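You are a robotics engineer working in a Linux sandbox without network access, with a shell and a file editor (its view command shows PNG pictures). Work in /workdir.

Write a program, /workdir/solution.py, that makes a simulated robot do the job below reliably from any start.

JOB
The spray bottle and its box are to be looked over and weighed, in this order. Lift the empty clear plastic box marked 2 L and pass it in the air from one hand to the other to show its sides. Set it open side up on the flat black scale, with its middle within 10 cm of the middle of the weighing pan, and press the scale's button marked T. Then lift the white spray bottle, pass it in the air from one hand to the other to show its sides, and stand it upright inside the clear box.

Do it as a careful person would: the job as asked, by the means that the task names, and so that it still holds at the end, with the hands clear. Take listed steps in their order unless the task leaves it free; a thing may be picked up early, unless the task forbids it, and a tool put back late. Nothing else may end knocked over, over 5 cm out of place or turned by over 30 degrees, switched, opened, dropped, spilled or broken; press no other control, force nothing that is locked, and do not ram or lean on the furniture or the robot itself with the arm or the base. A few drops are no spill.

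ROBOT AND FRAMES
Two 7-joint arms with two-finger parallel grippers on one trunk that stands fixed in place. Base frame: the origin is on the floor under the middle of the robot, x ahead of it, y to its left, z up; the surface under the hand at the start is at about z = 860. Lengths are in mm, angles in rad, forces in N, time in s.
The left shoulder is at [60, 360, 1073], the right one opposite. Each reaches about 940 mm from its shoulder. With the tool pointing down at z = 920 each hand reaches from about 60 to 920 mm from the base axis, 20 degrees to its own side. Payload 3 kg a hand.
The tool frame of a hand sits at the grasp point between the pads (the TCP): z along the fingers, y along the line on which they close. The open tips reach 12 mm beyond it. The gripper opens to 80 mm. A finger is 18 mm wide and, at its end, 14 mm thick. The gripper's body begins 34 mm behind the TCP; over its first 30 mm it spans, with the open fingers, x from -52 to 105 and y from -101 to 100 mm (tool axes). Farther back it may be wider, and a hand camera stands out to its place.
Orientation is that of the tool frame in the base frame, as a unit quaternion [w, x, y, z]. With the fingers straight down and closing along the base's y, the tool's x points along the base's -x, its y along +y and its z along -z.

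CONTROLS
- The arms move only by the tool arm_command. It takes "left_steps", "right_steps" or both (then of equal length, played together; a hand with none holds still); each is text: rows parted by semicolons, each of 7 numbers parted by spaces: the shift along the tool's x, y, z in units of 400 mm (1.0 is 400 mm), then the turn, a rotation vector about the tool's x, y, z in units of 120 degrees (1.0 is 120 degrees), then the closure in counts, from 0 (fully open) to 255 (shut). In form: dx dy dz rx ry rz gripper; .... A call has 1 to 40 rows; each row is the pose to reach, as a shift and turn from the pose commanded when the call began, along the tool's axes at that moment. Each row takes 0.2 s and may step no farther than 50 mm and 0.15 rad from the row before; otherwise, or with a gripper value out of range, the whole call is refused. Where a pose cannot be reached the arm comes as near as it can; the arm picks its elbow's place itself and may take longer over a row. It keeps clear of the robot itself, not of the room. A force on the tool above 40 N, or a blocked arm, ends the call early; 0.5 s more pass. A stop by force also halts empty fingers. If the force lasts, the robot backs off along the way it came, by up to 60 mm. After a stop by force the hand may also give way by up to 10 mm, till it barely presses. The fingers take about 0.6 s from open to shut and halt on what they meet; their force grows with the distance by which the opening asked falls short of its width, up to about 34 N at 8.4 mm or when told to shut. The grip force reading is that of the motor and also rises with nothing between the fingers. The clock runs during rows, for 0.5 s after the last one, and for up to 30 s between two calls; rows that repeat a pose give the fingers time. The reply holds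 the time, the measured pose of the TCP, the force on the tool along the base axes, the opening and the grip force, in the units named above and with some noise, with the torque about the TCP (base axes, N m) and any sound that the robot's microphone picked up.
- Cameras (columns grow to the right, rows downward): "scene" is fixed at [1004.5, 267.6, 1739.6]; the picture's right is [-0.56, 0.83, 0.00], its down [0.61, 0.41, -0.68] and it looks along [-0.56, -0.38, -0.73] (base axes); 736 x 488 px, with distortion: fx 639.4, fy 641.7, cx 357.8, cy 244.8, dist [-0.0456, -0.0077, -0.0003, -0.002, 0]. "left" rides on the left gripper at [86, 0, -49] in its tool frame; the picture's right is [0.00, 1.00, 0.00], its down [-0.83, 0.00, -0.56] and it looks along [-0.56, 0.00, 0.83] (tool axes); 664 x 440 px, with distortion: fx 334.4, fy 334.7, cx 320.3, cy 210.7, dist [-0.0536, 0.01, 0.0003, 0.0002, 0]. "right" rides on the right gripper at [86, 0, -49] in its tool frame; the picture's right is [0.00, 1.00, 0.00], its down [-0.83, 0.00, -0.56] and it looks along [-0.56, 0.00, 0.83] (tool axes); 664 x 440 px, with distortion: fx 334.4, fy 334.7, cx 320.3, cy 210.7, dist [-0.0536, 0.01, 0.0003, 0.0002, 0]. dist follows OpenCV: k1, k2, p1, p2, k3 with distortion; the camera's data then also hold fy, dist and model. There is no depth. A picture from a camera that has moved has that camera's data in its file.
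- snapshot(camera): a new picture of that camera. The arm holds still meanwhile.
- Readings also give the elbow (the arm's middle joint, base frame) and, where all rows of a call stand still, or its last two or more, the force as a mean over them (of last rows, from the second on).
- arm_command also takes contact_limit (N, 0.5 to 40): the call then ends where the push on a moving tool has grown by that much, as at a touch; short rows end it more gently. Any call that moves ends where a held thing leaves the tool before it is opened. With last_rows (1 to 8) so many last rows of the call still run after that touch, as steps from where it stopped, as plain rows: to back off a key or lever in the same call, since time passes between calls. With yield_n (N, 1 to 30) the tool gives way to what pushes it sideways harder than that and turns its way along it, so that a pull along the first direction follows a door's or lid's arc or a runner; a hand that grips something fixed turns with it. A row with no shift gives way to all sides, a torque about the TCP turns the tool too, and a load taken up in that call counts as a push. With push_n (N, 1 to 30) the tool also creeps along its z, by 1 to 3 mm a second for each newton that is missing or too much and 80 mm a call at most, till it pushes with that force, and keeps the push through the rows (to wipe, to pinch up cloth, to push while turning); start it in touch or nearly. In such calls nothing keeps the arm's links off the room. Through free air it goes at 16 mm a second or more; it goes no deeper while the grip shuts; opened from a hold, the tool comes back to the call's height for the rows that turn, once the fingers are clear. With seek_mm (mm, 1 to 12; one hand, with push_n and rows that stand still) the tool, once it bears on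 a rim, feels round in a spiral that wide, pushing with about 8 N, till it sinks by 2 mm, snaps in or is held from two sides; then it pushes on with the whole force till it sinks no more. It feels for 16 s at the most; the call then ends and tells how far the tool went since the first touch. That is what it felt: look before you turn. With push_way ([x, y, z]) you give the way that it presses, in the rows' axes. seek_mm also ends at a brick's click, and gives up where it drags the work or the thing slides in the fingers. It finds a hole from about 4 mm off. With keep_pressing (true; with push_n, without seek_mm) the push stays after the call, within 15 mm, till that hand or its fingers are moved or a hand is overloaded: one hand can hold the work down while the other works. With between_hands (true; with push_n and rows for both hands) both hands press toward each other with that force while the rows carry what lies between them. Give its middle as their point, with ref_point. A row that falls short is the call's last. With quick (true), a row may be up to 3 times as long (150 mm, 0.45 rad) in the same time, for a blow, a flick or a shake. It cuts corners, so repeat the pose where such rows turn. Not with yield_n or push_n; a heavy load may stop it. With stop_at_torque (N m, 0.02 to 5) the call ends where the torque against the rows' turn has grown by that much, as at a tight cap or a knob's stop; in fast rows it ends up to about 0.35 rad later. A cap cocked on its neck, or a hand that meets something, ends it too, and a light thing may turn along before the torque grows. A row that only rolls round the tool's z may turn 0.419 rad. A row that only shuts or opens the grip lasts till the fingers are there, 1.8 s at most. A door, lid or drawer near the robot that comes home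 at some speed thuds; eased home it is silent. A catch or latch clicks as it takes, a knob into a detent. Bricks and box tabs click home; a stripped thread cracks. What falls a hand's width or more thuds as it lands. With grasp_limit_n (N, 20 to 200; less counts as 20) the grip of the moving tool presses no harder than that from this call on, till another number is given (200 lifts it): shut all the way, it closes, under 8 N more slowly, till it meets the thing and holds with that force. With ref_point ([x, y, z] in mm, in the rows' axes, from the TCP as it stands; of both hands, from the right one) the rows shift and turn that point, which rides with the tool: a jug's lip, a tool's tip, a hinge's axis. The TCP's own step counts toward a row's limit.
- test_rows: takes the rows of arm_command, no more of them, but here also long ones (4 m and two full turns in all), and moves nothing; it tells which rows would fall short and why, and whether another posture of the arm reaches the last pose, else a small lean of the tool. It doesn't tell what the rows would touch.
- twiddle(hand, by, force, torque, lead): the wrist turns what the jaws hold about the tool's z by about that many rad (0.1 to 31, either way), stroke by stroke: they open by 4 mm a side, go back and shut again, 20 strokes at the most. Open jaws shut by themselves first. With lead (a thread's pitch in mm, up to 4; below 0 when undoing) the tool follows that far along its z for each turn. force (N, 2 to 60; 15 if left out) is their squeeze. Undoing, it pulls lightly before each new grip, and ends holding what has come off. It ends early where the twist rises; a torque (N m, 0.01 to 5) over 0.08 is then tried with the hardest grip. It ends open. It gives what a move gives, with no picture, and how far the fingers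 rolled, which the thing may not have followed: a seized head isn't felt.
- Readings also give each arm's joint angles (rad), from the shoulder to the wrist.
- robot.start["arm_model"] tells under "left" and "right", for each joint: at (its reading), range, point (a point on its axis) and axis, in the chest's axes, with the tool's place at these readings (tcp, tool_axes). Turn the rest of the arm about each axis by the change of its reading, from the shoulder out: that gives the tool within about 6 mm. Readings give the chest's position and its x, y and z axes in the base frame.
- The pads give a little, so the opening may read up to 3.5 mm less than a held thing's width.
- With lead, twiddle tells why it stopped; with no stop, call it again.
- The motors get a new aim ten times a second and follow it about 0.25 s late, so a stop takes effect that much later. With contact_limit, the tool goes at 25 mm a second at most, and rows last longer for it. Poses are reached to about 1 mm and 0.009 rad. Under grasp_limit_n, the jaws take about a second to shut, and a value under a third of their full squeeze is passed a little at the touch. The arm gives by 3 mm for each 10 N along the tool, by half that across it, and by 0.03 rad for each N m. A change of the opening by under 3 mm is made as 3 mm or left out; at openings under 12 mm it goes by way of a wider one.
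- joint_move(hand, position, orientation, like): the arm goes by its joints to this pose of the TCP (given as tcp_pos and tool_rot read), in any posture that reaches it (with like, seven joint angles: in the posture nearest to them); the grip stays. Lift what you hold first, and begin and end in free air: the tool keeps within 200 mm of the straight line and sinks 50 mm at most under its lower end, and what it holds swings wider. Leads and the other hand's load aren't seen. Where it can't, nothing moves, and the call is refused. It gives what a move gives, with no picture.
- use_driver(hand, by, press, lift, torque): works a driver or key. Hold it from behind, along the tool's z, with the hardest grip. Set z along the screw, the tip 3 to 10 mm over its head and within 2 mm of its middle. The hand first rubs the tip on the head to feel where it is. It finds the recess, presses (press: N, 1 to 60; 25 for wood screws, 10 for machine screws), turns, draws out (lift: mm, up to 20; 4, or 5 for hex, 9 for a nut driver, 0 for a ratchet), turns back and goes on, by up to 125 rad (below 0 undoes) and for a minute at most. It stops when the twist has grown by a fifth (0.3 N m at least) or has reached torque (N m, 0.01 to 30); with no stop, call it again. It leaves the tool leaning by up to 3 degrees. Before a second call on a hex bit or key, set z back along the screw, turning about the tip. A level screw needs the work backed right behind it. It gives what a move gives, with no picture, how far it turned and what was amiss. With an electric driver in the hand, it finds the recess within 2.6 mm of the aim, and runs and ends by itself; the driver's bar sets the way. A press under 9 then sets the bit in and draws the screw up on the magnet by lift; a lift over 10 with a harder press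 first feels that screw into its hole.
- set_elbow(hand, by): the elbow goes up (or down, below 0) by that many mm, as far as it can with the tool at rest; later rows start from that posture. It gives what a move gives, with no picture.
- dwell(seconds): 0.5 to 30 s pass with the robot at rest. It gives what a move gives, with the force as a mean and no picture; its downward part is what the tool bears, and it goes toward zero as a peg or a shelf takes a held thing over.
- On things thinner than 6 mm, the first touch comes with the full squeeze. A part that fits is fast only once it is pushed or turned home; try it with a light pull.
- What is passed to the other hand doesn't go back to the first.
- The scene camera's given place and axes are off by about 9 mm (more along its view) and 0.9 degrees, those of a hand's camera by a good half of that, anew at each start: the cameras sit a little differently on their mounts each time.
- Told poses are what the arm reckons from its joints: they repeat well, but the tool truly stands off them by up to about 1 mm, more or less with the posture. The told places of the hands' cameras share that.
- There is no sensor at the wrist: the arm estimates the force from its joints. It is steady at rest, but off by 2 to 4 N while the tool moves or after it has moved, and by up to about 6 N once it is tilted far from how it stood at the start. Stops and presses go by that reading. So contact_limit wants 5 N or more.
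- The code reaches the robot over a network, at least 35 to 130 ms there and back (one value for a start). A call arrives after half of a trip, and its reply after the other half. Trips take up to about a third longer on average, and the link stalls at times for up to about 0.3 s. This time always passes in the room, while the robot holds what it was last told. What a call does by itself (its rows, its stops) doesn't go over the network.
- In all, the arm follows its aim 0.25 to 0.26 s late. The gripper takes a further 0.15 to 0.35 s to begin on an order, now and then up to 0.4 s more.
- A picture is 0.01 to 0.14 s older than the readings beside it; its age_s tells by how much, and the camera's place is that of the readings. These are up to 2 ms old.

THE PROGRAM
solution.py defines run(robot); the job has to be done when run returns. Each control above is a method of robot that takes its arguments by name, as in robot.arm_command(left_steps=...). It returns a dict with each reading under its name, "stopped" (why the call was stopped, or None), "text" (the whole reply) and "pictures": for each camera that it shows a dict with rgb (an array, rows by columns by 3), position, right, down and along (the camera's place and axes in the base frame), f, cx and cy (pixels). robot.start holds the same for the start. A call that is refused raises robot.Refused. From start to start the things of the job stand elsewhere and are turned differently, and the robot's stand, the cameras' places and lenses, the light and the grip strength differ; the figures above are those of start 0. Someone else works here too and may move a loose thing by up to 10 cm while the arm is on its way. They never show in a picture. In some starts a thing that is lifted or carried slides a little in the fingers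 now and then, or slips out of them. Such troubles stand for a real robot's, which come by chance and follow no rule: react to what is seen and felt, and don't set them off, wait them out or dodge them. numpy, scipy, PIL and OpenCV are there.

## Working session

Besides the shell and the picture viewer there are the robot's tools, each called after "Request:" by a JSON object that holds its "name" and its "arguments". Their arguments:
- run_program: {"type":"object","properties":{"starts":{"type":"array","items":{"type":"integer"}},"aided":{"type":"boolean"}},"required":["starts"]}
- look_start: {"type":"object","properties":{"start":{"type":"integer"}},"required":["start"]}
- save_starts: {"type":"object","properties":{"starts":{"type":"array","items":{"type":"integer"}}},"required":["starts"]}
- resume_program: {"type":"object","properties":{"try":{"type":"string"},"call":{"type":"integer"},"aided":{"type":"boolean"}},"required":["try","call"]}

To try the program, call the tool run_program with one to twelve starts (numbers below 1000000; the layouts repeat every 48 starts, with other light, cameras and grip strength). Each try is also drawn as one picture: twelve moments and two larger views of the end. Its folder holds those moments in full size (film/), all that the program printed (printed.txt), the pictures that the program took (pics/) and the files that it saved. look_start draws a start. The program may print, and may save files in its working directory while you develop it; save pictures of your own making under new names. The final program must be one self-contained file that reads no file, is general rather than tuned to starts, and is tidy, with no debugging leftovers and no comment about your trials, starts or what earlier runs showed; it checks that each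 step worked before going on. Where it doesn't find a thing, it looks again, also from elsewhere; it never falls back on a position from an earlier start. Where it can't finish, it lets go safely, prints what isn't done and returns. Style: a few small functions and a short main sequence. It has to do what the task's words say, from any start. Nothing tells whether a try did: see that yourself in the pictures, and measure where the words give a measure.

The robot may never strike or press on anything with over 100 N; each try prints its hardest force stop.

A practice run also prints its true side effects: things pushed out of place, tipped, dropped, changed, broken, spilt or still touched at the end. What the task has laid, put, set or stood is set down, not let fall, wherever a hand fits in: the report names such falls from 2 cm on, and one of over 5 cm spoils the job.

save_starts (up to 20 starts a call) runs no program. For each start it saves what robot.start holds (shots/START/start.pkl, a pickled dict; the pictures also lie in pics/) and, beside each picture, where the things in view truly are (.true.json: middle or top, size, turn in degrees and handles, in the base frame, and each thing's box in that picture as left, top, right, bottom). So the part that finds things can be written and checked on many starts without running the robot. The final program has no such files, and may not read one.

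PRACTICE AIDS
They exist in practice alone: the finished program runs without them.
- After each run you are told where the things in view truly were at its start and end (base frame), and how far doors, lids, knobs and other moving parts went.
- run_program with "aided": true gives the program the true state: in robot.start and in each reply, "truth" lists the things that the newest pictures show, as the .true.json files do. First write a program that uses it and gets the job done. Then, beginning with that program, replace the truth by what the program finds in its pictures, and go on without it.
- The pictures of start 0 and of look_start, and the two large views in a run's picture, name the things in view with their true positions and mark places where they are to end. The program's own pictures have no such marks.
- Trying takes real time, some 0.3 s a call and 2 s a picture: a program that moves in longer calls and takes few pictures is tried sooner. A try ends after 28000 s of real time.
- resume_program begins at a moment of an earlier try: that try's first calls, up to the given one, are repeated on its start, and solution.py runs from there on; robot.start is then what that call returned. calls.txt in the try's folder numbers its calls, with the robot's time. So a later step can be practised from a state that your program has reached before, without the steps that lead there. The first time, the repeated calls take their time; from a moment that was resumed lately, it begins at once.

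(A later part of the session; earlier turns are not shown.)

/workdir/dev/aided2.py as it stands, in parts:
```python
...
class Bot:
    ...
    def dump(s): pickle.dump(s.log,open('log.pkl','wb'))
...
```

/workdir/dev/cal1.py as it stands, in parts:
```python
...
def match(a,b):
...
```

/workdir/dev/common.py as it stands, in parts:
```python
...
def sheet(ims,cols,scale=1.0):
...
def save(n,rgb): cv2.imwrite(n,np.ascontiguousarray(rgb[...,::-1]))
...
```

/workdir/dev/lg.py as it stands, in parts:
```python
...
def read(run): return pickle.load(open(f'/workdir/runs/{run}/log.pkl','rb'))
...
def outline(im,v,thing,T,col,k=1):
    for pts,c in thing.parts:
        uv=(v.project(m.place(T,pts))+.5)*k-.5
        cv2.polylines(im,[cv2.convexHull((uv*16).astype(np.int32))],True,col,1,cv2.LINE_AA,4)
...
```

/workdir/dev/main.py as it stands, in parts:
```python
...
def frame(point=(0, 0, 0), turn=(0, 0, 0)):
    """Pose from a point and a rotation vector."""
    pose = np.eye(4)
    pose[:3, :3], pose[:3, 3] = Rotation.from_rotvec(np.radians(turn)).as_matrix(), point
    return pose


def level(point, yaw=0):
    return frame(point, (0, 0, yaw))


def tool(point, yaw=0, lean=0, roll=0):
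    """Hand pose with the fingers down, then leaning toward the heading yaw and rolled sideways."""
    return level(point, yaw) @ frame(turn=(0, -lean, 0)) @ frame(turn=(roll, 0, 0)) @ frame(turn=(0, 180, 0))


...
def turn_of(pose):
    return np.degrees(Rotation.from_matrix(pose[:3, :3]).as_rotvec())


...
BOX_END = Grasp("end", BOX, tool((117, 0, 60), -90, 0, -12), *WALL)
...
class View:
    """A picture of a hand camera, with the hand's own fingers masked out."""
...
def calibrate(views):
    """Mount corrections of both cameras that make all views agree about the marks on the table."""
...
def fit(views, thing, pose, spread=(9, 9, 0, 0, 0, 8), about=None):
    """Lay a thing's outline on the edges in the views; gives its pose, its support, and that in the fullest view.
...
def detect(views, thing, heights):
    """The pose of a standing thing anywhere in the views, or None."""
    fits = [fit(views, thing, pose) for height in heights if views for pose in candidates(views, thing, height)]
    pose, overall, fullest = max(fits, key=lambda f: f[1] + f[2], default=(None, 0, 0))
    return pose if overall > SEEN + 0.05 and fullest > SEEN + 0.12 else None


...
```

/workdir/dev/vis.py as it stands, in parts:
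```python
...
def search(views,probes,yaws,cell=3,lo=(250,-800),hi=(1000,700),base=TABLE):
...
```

View /tmp/m93.png

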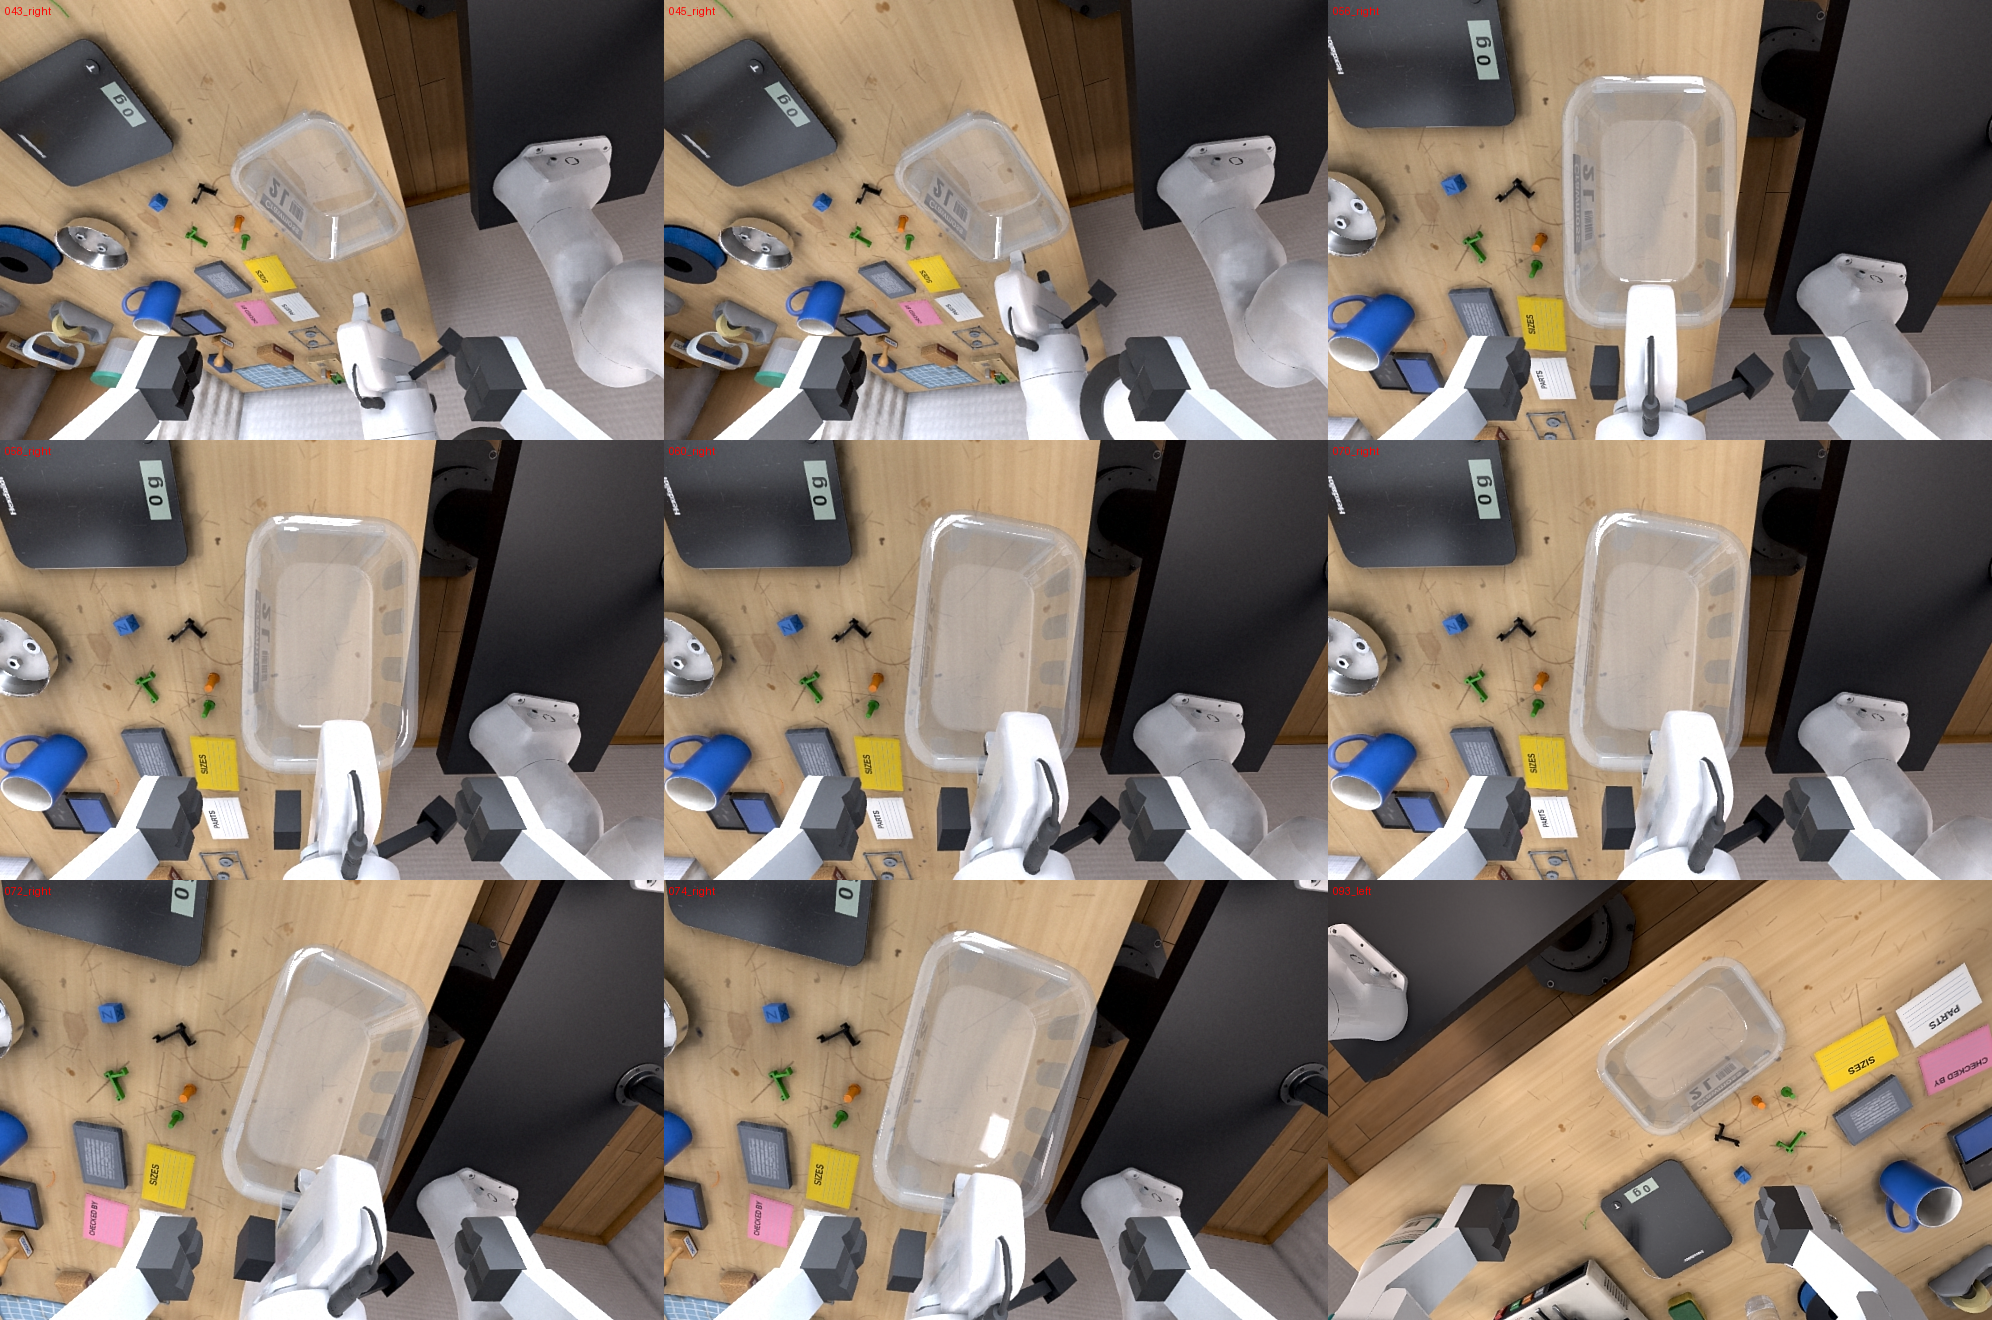

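```bash
cd /workdir; cat runs/019_start93/pics/056_right.json; cat dev/wrap.py; cat dev/lg.py; ls dev
```

```text
{"position": [443.3, -106.1, 1280.4], "right": [-1.0, -0.0018, 0.0001], "down": [-0.0015, 0.8836, 0.4683], "along": [-0.0009, 0.4683, -0.8836], "f": 334.4, "cx": 320.3, "cy": 210.7, "fy": 334.7, "dist": [-0.0536, 0.01, 0.0003, 0.0002, 0], "model": "radial", "age_s": 0.097}

# ======== dev wrapper (not part of the final program)
import pickle as _pk, time as _tm
_LOG=[]; _TR={}; _ST={'step':''}
_NAMES={'box':'finished parts box','bottle':'spray bottle','scale':'bench scale pan'}
def _f(T): return '(%.0f %.0f %.0f y%.0f t%.1f)'%(*T[:3,3],heading(T[:,0]),np.degrees(np.arccos(min(1,abs(T[2,2])))))
def _true(name):
    t=_TR.get(_NAMES[name])
    if not t: return ''
    if name=='scale': return 'true %s'%t['top']
    return 'true %s y%s t%s'%(t['centre'],t['yaw'],t['tilt'])
def _centre(name,T): return place(T,{'box':(0,0,41),'bottle':(3.5,0,135),'scale':(0,0,18)}[name])
_send0,_fit0,_cal0,_run0,_det0=Rig.send,fit,calibrate,run,detect
def _send(s,paths,**o):
    try: return _send0(s,paths,**o)
    finally:
        st=s.state
        for h,p in paths.items():
            d=inv(p[-1])@s.tcp(h)
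            print(' ',h[0],st['t'],np.round(st[h+'_tcp_pos']).astype(int),'e%.0f/%.1f'%(norm(d[:3,3]),norm(turn_of(d))),'Fz',st[h+'_contact_force'][2],'op',st[h+'_opening'],'q',' '.join('%.1f'%q for q in st[h+'_joint angles']),o.get('contact_limit',''),(st['stopped'] or '').replace('the force on the tool changed by as much as was asked','TOUCH').split('; the commanded')[0])
        if 'heard' in st['text']: print('  HEARD',st['text'].split('heard')[-1][:80])
Rig.send=_send
def _view(s,hand):
    r=s.robot.snapshot(camera=hand); pic=r['pictures'][hand]
    _TR.clear(); _TR.update({t['name']:t for t in r.get('truth',[])})
    v=View(hand,pic,s.tcp(hand),s.state[hand+'_opening'],s.mount[hand]); v.n=len(_LOG)
    _LOG.append(dict(hand=hand,pic=pic,tcp=s.tcp(hand),opening=s.state[hand+'_opening'],mount=s.mount[hand],truth=dict(_TR),step=_ST['step'],fits=[]))
    return v
Rig.view=_view
def fit(views,thing,pose,*a,**k):
    T,q,n=_fit0(views,thing,pose,*a,**k)
    for v in views: _LOG[v.n]['fits'].append((thing.name,pose,T,q,n,a))
    if not _ST.get('quiet'):
        t=_TR.get(_NAMES[thing.name]); e=''
        if t: e='ERR %s'%np.round(_centre(thing.name,T)-t.get('centre',t.get('top')),1)
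        print('FIT v%d'%views[-1].n,thing.name,_f(pose),'->',_f(T),'q%.2f/%.2f'%(q,n),_true(thing.name),e)
    return T,q,n
def detect(views,thing,heights):
    if not views: return None
    _ST['quiet']=1; T=_det0(views,thing,heights); _ST['quiet']=0
    print('DETECT v%d'%views[-1].n,thing.name,None if T is None else _f(T),['%.2f/%.2f'%f[3:5] for f in _LOG[views[-1].n]['fits'] if f[0]==thing.name],_true(thing.name))
    return T
def calibrate(views):
    m=_cal0(views); print('CAL',[np.round(np.r_[m[h][:3,3],turn_of(m[h])],1).tolist() for h in HANDS])
    for v in views: _LOG[v.n]['mount']=m[v.hand]
    return m
def _named(f):
    def g(rig): _ST['step']=f.__name__; print('STEP',f.__name__); return f(rig)
    g.__doc__=f.__doc__; return g
JOB=tuple(_named(f) for f in JOB); survey,clear_way,pass_box,set_box,press_tare,pass_bottle,stand_bottle,check_end=JOB
def run(robot):
    try: _run0(robot)
    finally: _pk.dump(_LOG,open('log.pkl','wb')); print(' '*3000)
import sys; sys.path.insert(0,'/workdir/dev')
import pickle, numpy as np, cv2, main as m
from common import sheet, save
TH={'box':m.BOX,'bottle':m.BOTTLE,'scale':m.SCALE}
def read(run): return pickle.load(open(f'/workdir/runs/{run}/log.pkl','rb'))
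def view(e): return m.View(e['hand'],e['pic'],e['tcp'],e['opening'],e['mount'])
def true(e,name):
    t=e['truth'].get({'box':'finished parts box','bottle':'spray bottle','scale':'bench scale pan'}[name])
    if not t: return None
    if name=='scale': return m.level(np.array(t['top'])-[0,0,18],t['yaw']+90)
    if name=='box': return m.level(t['centre'],t['yaw'])@m.frame((0,0,-41))
    return m.level(t['centre'],t['yaw']+180)@m.frame((-3.5,0,-135))
def outline(im,v,thing,T,col,k=1):
    for pts,c in thing.parts:
        uv=(v.project(m.place(T,pts))+.5)*k-.5
        cv2.polylines(im,[cv2.convexHull((uv*16).astype(np.int32))],True,col,1,cv2.LINE_AA,4)
def show(e,n,fits=True):
    v=view(e); im=e['pic']['rgb'].copy()
    if fits:
        for name in {f[0] for f in e['fits']}:
            f=max((f for f in e['fits'] if f[0]==name),key=lambda f:f[3]); outline(im,v,TH[name],f[2],(255,0,0))
    cv2.putText(im,'v%s'%n,(5,28),0,.9,(255,0,255),2); return im
if __name__=='__main__':
    L=read(sys.argv[1]); ns=[int(a) for a in sys.argv[2:]]
    save('/workdir/out/a.png',sheet([show(L[n],n) for n in ns],min(3,len(ns)),.9 if len(ns)>2 else 1.2))
aided1.py
aided2.py
build.py
cal1.py
cal2.py
chk1.py
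common.py
data.py
faults.py
kin.py
lg.py
lib0.py
lib1.py
main.py
main_v1.py
main_v2.py
main_v3.py
main_v4.py
stat.py
t1.py
t10.py
t11.py
t12.py
t13.py
t14.py
t15.py
t16.py
t17.py
t18.py
t2.py
t3.py
t4.py
t5.py
t6.py
t7.py
t8.py
t9.py
v1.py
v2.py
v3.py
v4.py
v5.py
v6.py
vis.py
wrap.py
```

```bash
cd /workdir; cat dev/common.py | head -40; cat > dev/rp.py <<'E'
"""Rebuild views from the pictures of a clean run."""
import sys, json, glob, os; sys.path.insert(0,'/workdir/dev')
import numpy as np, cv2, main as m
from PIL import Image
from common import sheet, save
from lg import outline
def cam_in_tool():
    j=json.load(open('/workdir/start0/pics/000_left.json'))
    C=np.eye(4); C[:3]=np.column_stack([j[k] for k in ('right','down','along','position')])
    T=m.tool((516.8,142.9,1229.9))
    return np.linalg.inv(T)@C
CT=cam_in_tool()
def load(run,name,mount=None,opening=80):
    j=json.load(open(f'/workdir/runs/{run}/pics/{name}.json')); j['rgb']=np.array(Image.open(f'/workdir/runs/{run}/pics/{name}.png').convert('RGB'))
    C=np.eye(4); C[:3]=np.column_stack([j[k] for k in ('right','down','along','position')])
    hand=name.split('_')[1]
    v=m.View(hand,j,C@np.linalg.inv(CT),opening,np.eye(4) if mount is None else mount[hand]); v.rgb=j['rgb']; v.name=name
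    return v
def names(run):
    return [os.path.basename(f)[:-4] for f in sorted(glob.glob(f'/workdir/runs/{run}/pics/*.png')) if not os.path.basename(f).startswith('000')]
def mounts(run):
    import pickle
    f=f'/workdir/out/mount_{run}.pkl'
    if os.path.exists(f): return pickle.load(open(f,'rb'))
    mt=m.calibrate([load(run,n) for n in names(run)[:8]]); pickle.dump(mt,open(f,'wb')); return mt
E
cat > dev/t19.py <<'E'
from rp import *
run='019_start93'
mt=mounts(run); print(CT.round(2)); print({h:np.r_[mt[h][:3,3],m.turn_of(mt[h])].round(1) for h in mt})
vs=[load(run,n,mt) for n in names(run)[:8]]
sc=m.detect(vs,m.SCALE,(860,)); print(sc[:3,3])
pose=m.level((sc[0,3]-290,30,960),90)
tcp=pose@m.BOX_END.pose
ims=[]
for n in ['056_right','058_right']:
    v=load(run,n,mt); im=v.rgb.copy(); outline(im,v,m.BOX,pose,(0,0,255))
    for slack,col in ((1,(255,0,0)),((3,1,3,1,4,1),(0,200,0))):
        T,q,_=m.fit([v],m.BOX,pose,np.multiply(m.BOX_END.play,slack),tcp)
        d=np.linalg.inv(tcp)@T@np.linalg.inv(pose)@tcp
        print(n,slack,q,d[:3,3].round(1),m.turn_of(d).round(1))
        outline(im,v,m.BOX,T,col)
    ims.append(im)
save('/workdir/out/a.png',sheet(ims,2,1.5))
E
cd dev; python3 t19.py
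```

```text
import pickle, json, numpy as np, cv2, os
def load(s):
    d=pickle.load(open(f'/workdir/shots/{s}/start.pkl','rb'))
    T={}
    for c in ('scene','left','right'):
        for t in json.load(open(f'/workdir/shots/{s}/pics/000_{c}.true.json'))['things']:
            T.setdefault(t['name'],t)
    return d,T
def sheet(ims,cols,scale=1.0):
    ims=[cv2.resize(i,None,fx=scale,fy=scale,interpolation=cv2.INTER_AREA if scale<1 else cv2.INTER_CUBIC) for i in ims]
    h=max(i.shape[0] for i in ims); w=max(i.shape[1] for i in ims)
    rows=(len(ims)+cols-1)//cols
    S=np.zeros((rows*h,cols*w,3),np.uint8)
    for k,i in enumerate(ims):
        if i.ndim==2: i=np.dstack([i]*3)
        S[k//cols*h:k//cols*h+i.shape[0],k%cols*w:k%cols*w+i.shape[1]]=i
    return S
def save(n,rgb): cv2.imwrite(n,np.ascontiguousarray(rgb[...,::-1]))
def proj(p,X):
    X=np.asarray(X,float)-p['position']; z=X@p['along']; x=X@p['right']/z; y=X@p['down']/z
    k1,k2,p1,p2,k3=p['dist']; r=x*x+y*y; s=1+k1*r+k2*r*r
    return np.stack([p['f']*(x*s+2*p1*x*y+p2*(r+2*x*x))+p['cx'],p['fy']*(y*s+p1*(r+2*y*y)+2*p2*x*y)+p['cy']],-1)
def rect(p,o,u,v,ur,vr,k=3,grid=10,gain=1.0):
    a=np.arange(ur[0],ur[1],1/k); b=np.arange(vr[1],vr[0],-1/k)
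    X=np.array(o,float)+a[None,:,None]*np.array(u,float)+b[:,None,None]*np.array(v,float)
    uv=proj(p,X).astype(np.float32); im=cv2.remap(p['rgb'],uv[...,0],uv[...,1],cv2.INTER_CUBIC)
    im=np.clip(im*gain,0,255).astype(np.uint8); ov=im.copy()
    if grid:
        for g in range(int(np.ceil(ur[0]/grid))*grid,ur[1],grid):
            c=int((g-ur[0])*k); cv2.line(ov,(c,0),(c,len(b)),(255,0,0) if g%(5*grid)==0 else (0,0,255),1)
        for g in range(int(np.ceil(vr[0]/grid))*grid,vr[1],grid):
            c=int((vr[1]-g)*k); cv2.line(ov,(0,c),(len(a),c),(255,0,0) if g%(5*grid)==0 else (0,0,255),1)
        im=cv2.addWeighted(im,0.7,ov,0.3,0)
        for g in range(int(np.ceil(ur[0]/grid/5))*grid*5,ur[1],grid*5): cv2.putText(im,str(g),(int((g-ur[0])*k)+2,12),0,0.45,(255,255,0),1)
        for g in range(int(np.ceil(vr[0]/grid/5))*grid*5,vr[1],grid*5): cv2.putText(im,str(g),(2,int((vr[1]-g)*k)-2),0,0.45,(255,255,0),1)
    return im
def logs(run):
    return {l[0]:(l[2]['pictures'][l[1]],l[2]) for l in pickle.load(open(f'/workdir/runs/{run}/log.pkl','rb'))}
[[ -0.    -0.83  -0.56  86.2 ]
 [  1.     0.    -0.    -0.4 ]
 [  0.    -0.56   0.83 -48.4 ]
 [  0.     0.     0.     1.  ]]
{'left': array([  5.3,   2.6, -10.2,   0.1,  -0.2,  -0.2]), 'right': array([-2.4, -4.3, -2.8,  0.2, -0.1, -0.1])}
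[ 733.45775716 -100.50589549  860.0000015 ]
056_right 1 0.4254401721590786 [-3.6  8.6 11.4] [ 4.2  3.4 -4.6]
056_right (3, 1, 3, 1, 4, 1) 0.42811864663900007 [-3.5  8.5 11.8] [ 4.3  3.8 -4.7]
058_right 1 0.3898681002579509 [6.2 5.2 4.8] [ 3.8  3.4 -7.3]
058_right (3, 1, 3, 1, 4, 1) 0.3920751846795593 [6.7 5.3 5. ] [ 4.   3.6 -7.5]
```

View /workdir/out/a.png

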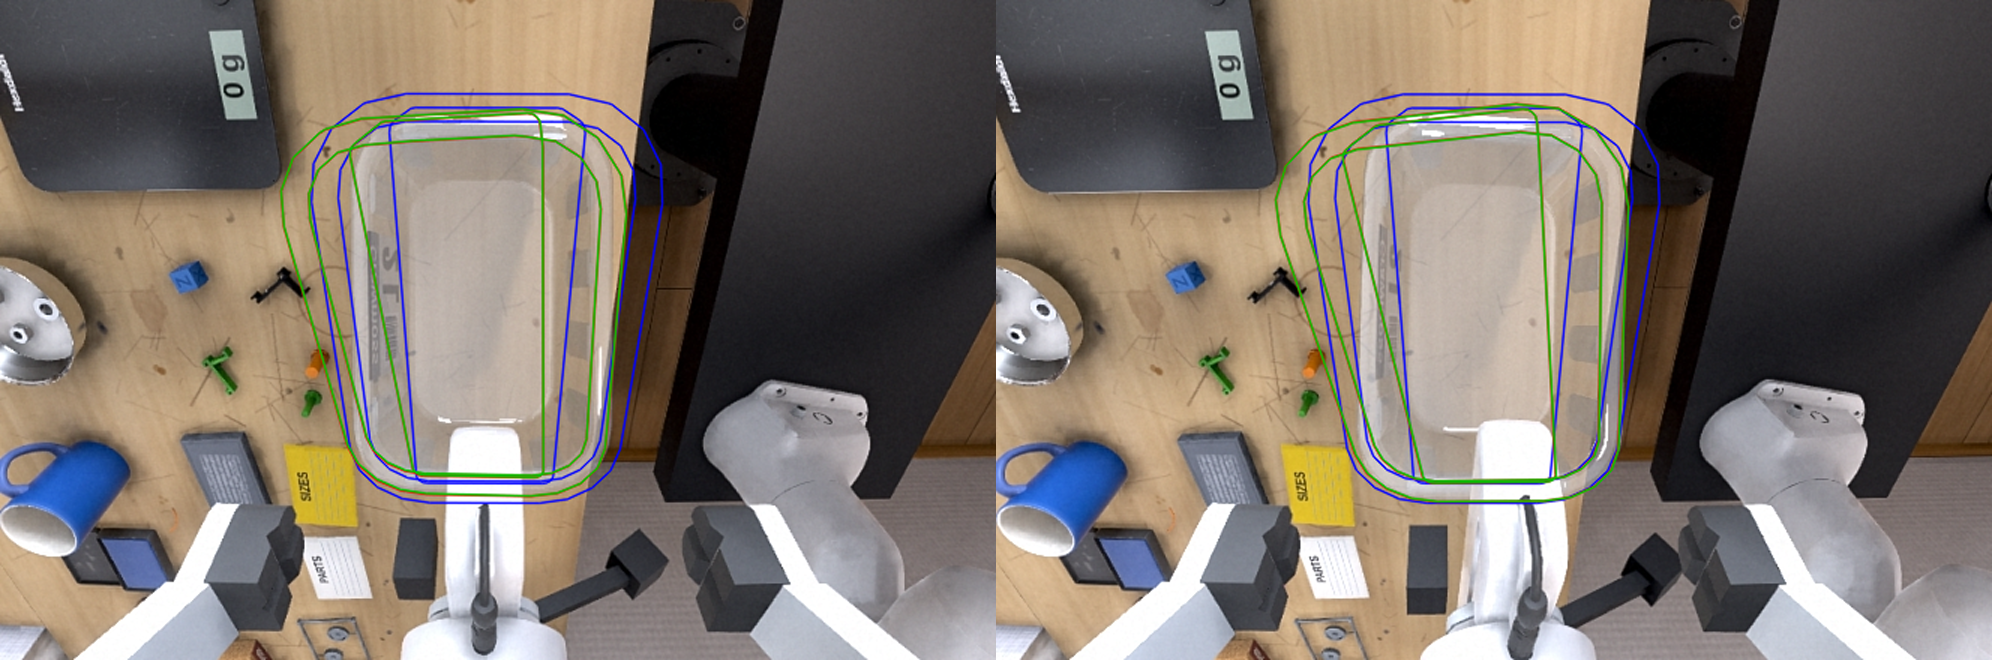

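```bash
cd /workdir/dev; cat > t20.py <<'E'
from rp import *
run='019_start93'
mt=mounts(run)
pose=m.level((733.5-290,30,960),90)
tcp=pose@m.BOX_END.pose
ims=[]
v=load(run,'056_right',mt)
for a in (-20,-10,0,10,20,30):
    start=tcp@m.frame(turn=(a,0,0))@np.linalg.inv(tcp)@pose
    for sp in ((5,2,5,2,3,2),(5,4,10,6,3,2)):
        T,q,_=m.fit([v],m.BOX,start,sp,tcp)
        d=np.linalg.inv(tcp)@T@np.linalg.inv(pose)@tcp
        print(a,sp,round(q,2),d[:3,3].round(1),m.turn_of(d).round(1))
    im=v.rgb.copy(); outline(im,v,m.BOX,T,(255,0,0)); ims.append(im)
save('/workdir/out/a.png',sheet(ims,3,1))
E
python3 t20.py; cat stat.py
```

```text
-20 (5, 2, 5, 2, 3, 2) 0.66 [-1.2  2.5 -0.2] [-25.6  -0.8  -0.2]
-20 (5, 4, 10, 6, 3, 2) 0.65 [-1.3  0.9 -1.6] [-26.9  -0.6  -0.2]
-10 (5, 2, 5, 2, 3, 2) 0.66 [-1.5  6.1  2.8] [-23.3  -0.8  -0.2]
-10 (5, 4, 10, 6, 3, 2) 0.66 [-1.2  2.  -0.6] [-26.2  -0.6  -0.3]
0 (5, 2, 5, 2, 3, 2) 0.42 [-3.5  8.7 11.3] [ 4.1  3.1 -4.5]
0 (5, 4, 10, 6, 3, 2) 0.66 [-1.3  3.2  0.2] [-25.7  -0.7  -0.3]
10 (5, 2, 5, 2, 3, 2) 0.4 [-4.2  3.7 10.3] [ 8.7  3.3 -5.8]
10 (5, 4, 10, 6, 3, 2) 0.43 [-3.1  8.7 12.6] [ 4.8  3.4 -4.9]
20 (5, 2, 5, 2, 3, 2) 0.31 [-10.1   1.9  10.2] [14.4  1.7 -0. ]
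20 (5, 4, 10, 6, 3, 2) 0.43 [-3.   8.3 12.6] [ 5.2  3.6 -5. ]
30 (5, 2, 5, 2, 3, 2) 0.15 [-3.1  0.5  9.4] [33.6  0.1  0.3]
30 (5, 4, 10, 6, 3, 2) 0.43 [-3.   8.3 12.8] [ 5.4  3.8 -5. ]
import sys,glob,re,collections,numpy as np
rows=collections.defaultdict(list)
for pre in sys.argv[1:]:
  for f in sorted(glob.glob(f'/workdir/runs/{pre}*/printed.txt')):
    step='';cnt=collections.Counter(); tag=f.split('/')[-2]; last=None
    for l in open(f):
        if l.startswith('STEP'): step=l.split()[1]; cnt.clear()
        elif l.startswith('FIT'):
            w=l.split(); key=(step,w[2])
            if (w[1],w[2])!=last: cnt[key]+=1
            last=(w[1],w[2])
            q=float(re.search(r' q(-?[\d.]+)/',l).group(1)); e=re.search(r'ERR \[(.*)\]',l)
            e=np.abs([float(x) for x in e.group(1).split()]).max() if e else 0
            rows[key+(cnt[key],)].append((q,e,tag))
        elif re.match('Trouble|Not done|Could|Traceback',l) or (l.startswith('DETECT') and step!='survey'): print(tag,step,l[:150].rstrip())
        elif l.startswith('  ') and re.search(r'stopped|short',l) and 'TOUCH' not in l and l[2] in 'lr': print(tag,step,l[:200].rstrip())
for k,v in rows.items():
    lo=min(v); hi=max(v,key=lambda x:x[1])
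    print('%-12s %-6s #%d n%2d qmed %.2f qmin %.2f(%s) emax %.1f(%s)'%(*k,len(v),np.median([x[0] for x in v]),lo[0],lo[2].split('start')[1],hi[1],hi[2].split('start')[1]))
```

View /workdir/out/a.png

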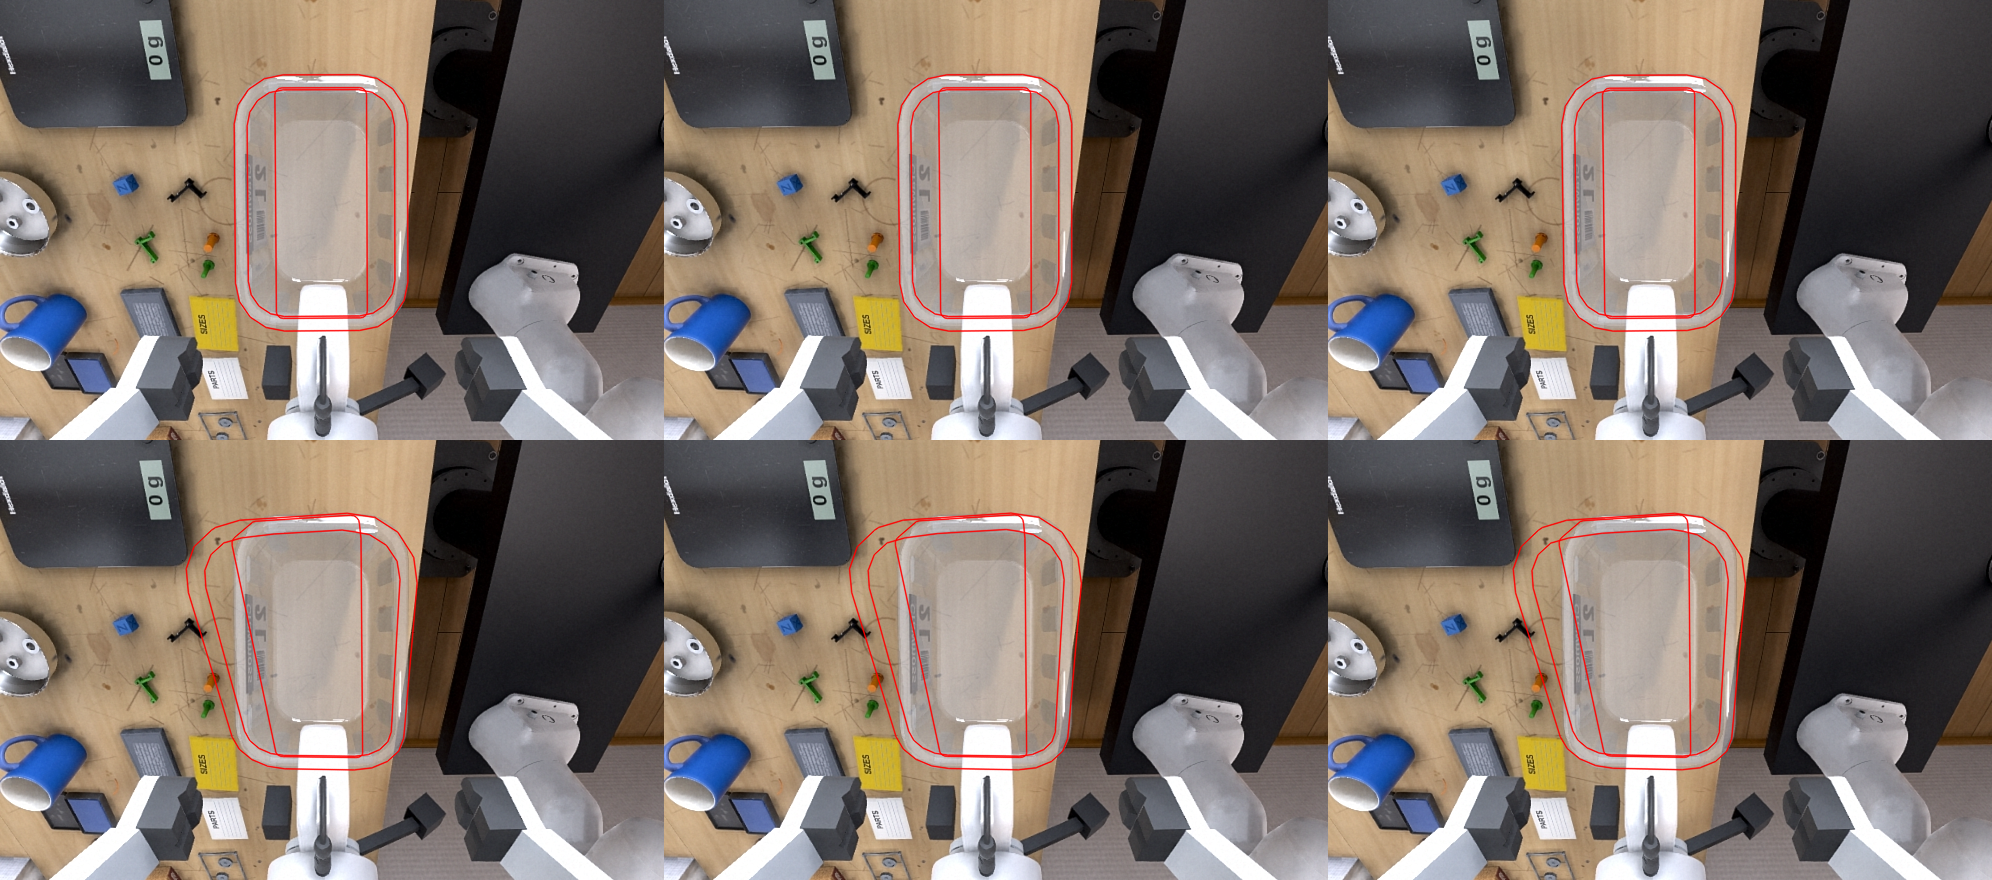

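View /workdir/runs/019_start93/film/04_94s.png

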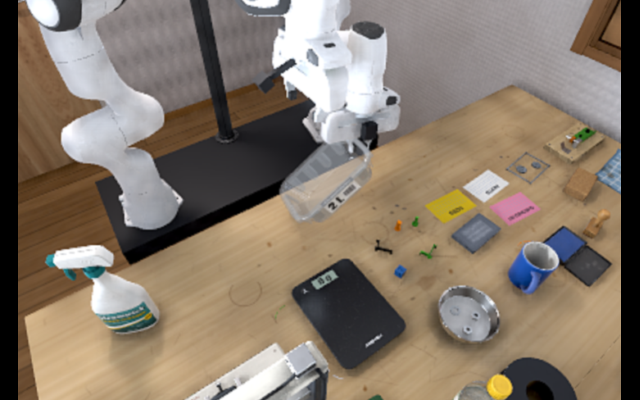

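```bash
cd /workdir; for f in runs/01[5678]_*/printed.txt; do echo -n "$(basename $(dirname $f)) : "; python3 - "$f" <<'E'
import sys,re
L=open(sys.argv[1]).read().split('\n')
step=''; out=[]; op={'l':None,'r':None}
for l in L:
    if l.startswith('STEP'): step=l.split()[1]
    mm=re.match(r'  ([lr]) .* op ([\d.-]+)',l)
    if mm: op[mm.group(1)]=float(mm.group(2))
    if l.startswith('FIT') and ' box ' in l and step in('pass_box','set_box'):
        h='l' if step=='pass_box' else 'r'
        if op[h] is not None and op[h]<30:
            t=re.findall(r'\((\S+) (\S+) (\S+) y(\S+) t([\d.]+)\)',l); q=re.search(r' q(-?[\d.]+)/',l).group(1)
            out.append('%s op%.1f dz%+d t%s q%s'%(h,op[h],int(t[1][2])-int(t[0][2]),t[1][4],q))
print(' | '.join(out))
E
done
```

```text
015_start49 : l op17.3 dz+0 t0.4 q0.63 | r op3.5 dz-5 t1.6 q0.57
015_start50 : l op17.4 dz+0 t0.9 q0.65 | r op2.9 dz+1 t1.1 q0.58
015_start53 : l op17.0 dz+2 t1.1 q0.64 | r op2.9 dz+2 t0.7 q0.59
015_start55 : l op17.2 dz+2 t1.2 q0.66 | r op3.1 dz+0 t0.5 q0.60
015_start57 : 
015_start58 : l op17.1 dz+2 t1.2 q0.60 | r op2.9 dz-1 t0.9 q0.58
015_start59 : 
015_start60 : l op17.4 dz-1 t0.8 q0.61 | r op2.9 dz+0 t0.9 q0.58
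015_start61 : l op17.3 dz+0 t0.8 q0.67 | r op2.9 dz+1 t0.5 q0.60
015_start62 : l op17.3 dz-1 t0.3 q0.64 | r op2.9 dz+2 t1.3 q0.55
015_start64 : l op17.3 dz+3 t1.0 q0.65 | r op3.1 dz-1 t0.9 q0.55
015_start65 : 
016_start57 : l op17.2 dz+0 t0.6 q0.59 | r op3.0 dz-1 t1.2 q0.55
016_start65 : l op17.9 dz-12 t3.7 q0.62 | l op17.9 dz+0 t0.6 q0.61 | r op2.9 dz+4 t2.4 q0.61
016_start66 : l op17.2 dz+1 t0.8 q0.68 | r op2.8 dz+2 t1.6 q0.56
016_start67 : l op17.4 dz+0 t0.7 q0.61 | r op2.8 dz+1 t1.3 q0.57
016_start68 : l op17.2 dz+2 t1.4 q0.63 | r op3.0 dz-2 t0.6 q0.55
016_start69 : l op17.2 dz+5 t1.2 q0.66 | r op4.7 dz-9 t6.0 q0.52 | r op4.7 dz-1 t1.2 q0.48
016_start70 : l op17.6 dz-3 t1.2 q0.62 | r op2.9 dz+0 t1.4 q0.54
016_start71 : l op17.2 dz+1 t1.1 q0.63 | r op3.2 dz-3 t0.2 q0.56
016_start72 : l op17.1 dz+3 t0.7 q0.66 | r op2.9 dz+2 t0.6 q0.56
016_start73 : l op17.2 dz+3 t1.2 q0.64 | r op3.2 dz-3 t0.6 q0.56
017_start75 : l op18.1 dz-7 t3.5 q0.62 | l op18.1 dz+0 t0.8 q0.62 | r op3.6 dz-4 t2.6 q0.55
017_start76 : l op17.4 dz+0 t1.0 q0.66 | r op2.9 dz+0 t1.1 q0.57
017_start78 : l op16.3 dz-9 t1.9 q0.60 | l op16.3 dz+1 t0.8 q0.60 | r op2.9 dz+1 t0.4 q0.59
017_start79 : l op17.2 dz+2 t1.6 q0.63 | r op3.2 dz-2 t0.7 q0.57
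017_start80 : l op17.2 dz+2 t1.5 q0.63 | r op2.9 dz+0 t1.1 q0.62
017_start81 : l op17.2 dz+2 t0.8 q0.65 | r op4.0 dz-7 t3.4 q0.53
017_start82 : l op17.4 dz+3 t0.9 q0.63 | r op4.0 dz-7 t3.4 q0.53
017_start83 : l op17.2 dz+1 t1.0 q0.63 | r op2.9 dz+0 t1.0 q0.55
017_start84 : l op17.3 dz+3 t0.5 q0.65 | r op3.0 dz-1 t0.4 q0.57
017_start85 : l op17.2 dz+2 t0.8 q0.65 | r op3.1 dz+0 t0.8 q0.57
017_start86 : l op17.4 dz+1 t0.8 q0.63 | r op2.8 dz+1 t0.6 q0.55
017_start87 : l op17.1 dz+2 t1.2 q0.67 | r op3.3 dz-4 t1.5 q0.56
018_start75 : l op17.5 dz+2 t0.8 q0.63 | r op3.2 dz-3 t1.7 q0.56
018_start76 : l op17.4 dz+1 t0.9 q0.66 | r op2.9 dz+0 t1.2 q0.57
018_start78 : l op17.3 dz+1 t0.7 q0.61 | r op2.9 dz+1 t0.6 q0.57
018_start79 : l op17.2 dz+4 t1.8 q0.62 | r op4.0 dz-7 t4.1 q0.54 | r op4.0 dz+1 t1.6 q0.57
018_start80 : l op17.2 dz+2 t0.8 q0.63 | r op3.1 dz-1 t0.6 q0.58
018_start81 : l op17.2 dz+3 t1.3 q0.64 | r op3.4 dz-3 t1.3 q0.53 | r op2.9 dz-1 t0.8 q0.55
018_start82 : l op17.4 dz+2 t0.8 q0.64 | l op17.4 dz+0 t0.6 q0.67 | l op17.4 dz+0 t0.4 q0.65 | r op4.0 dz-6 t3.9 q0.56 | r op4.0 dz+1 t4.3 q0.53 | r op4.0 dz+5 t6.1 q0.39 | r op4.0 dz+5 t7.0 q0.40
```

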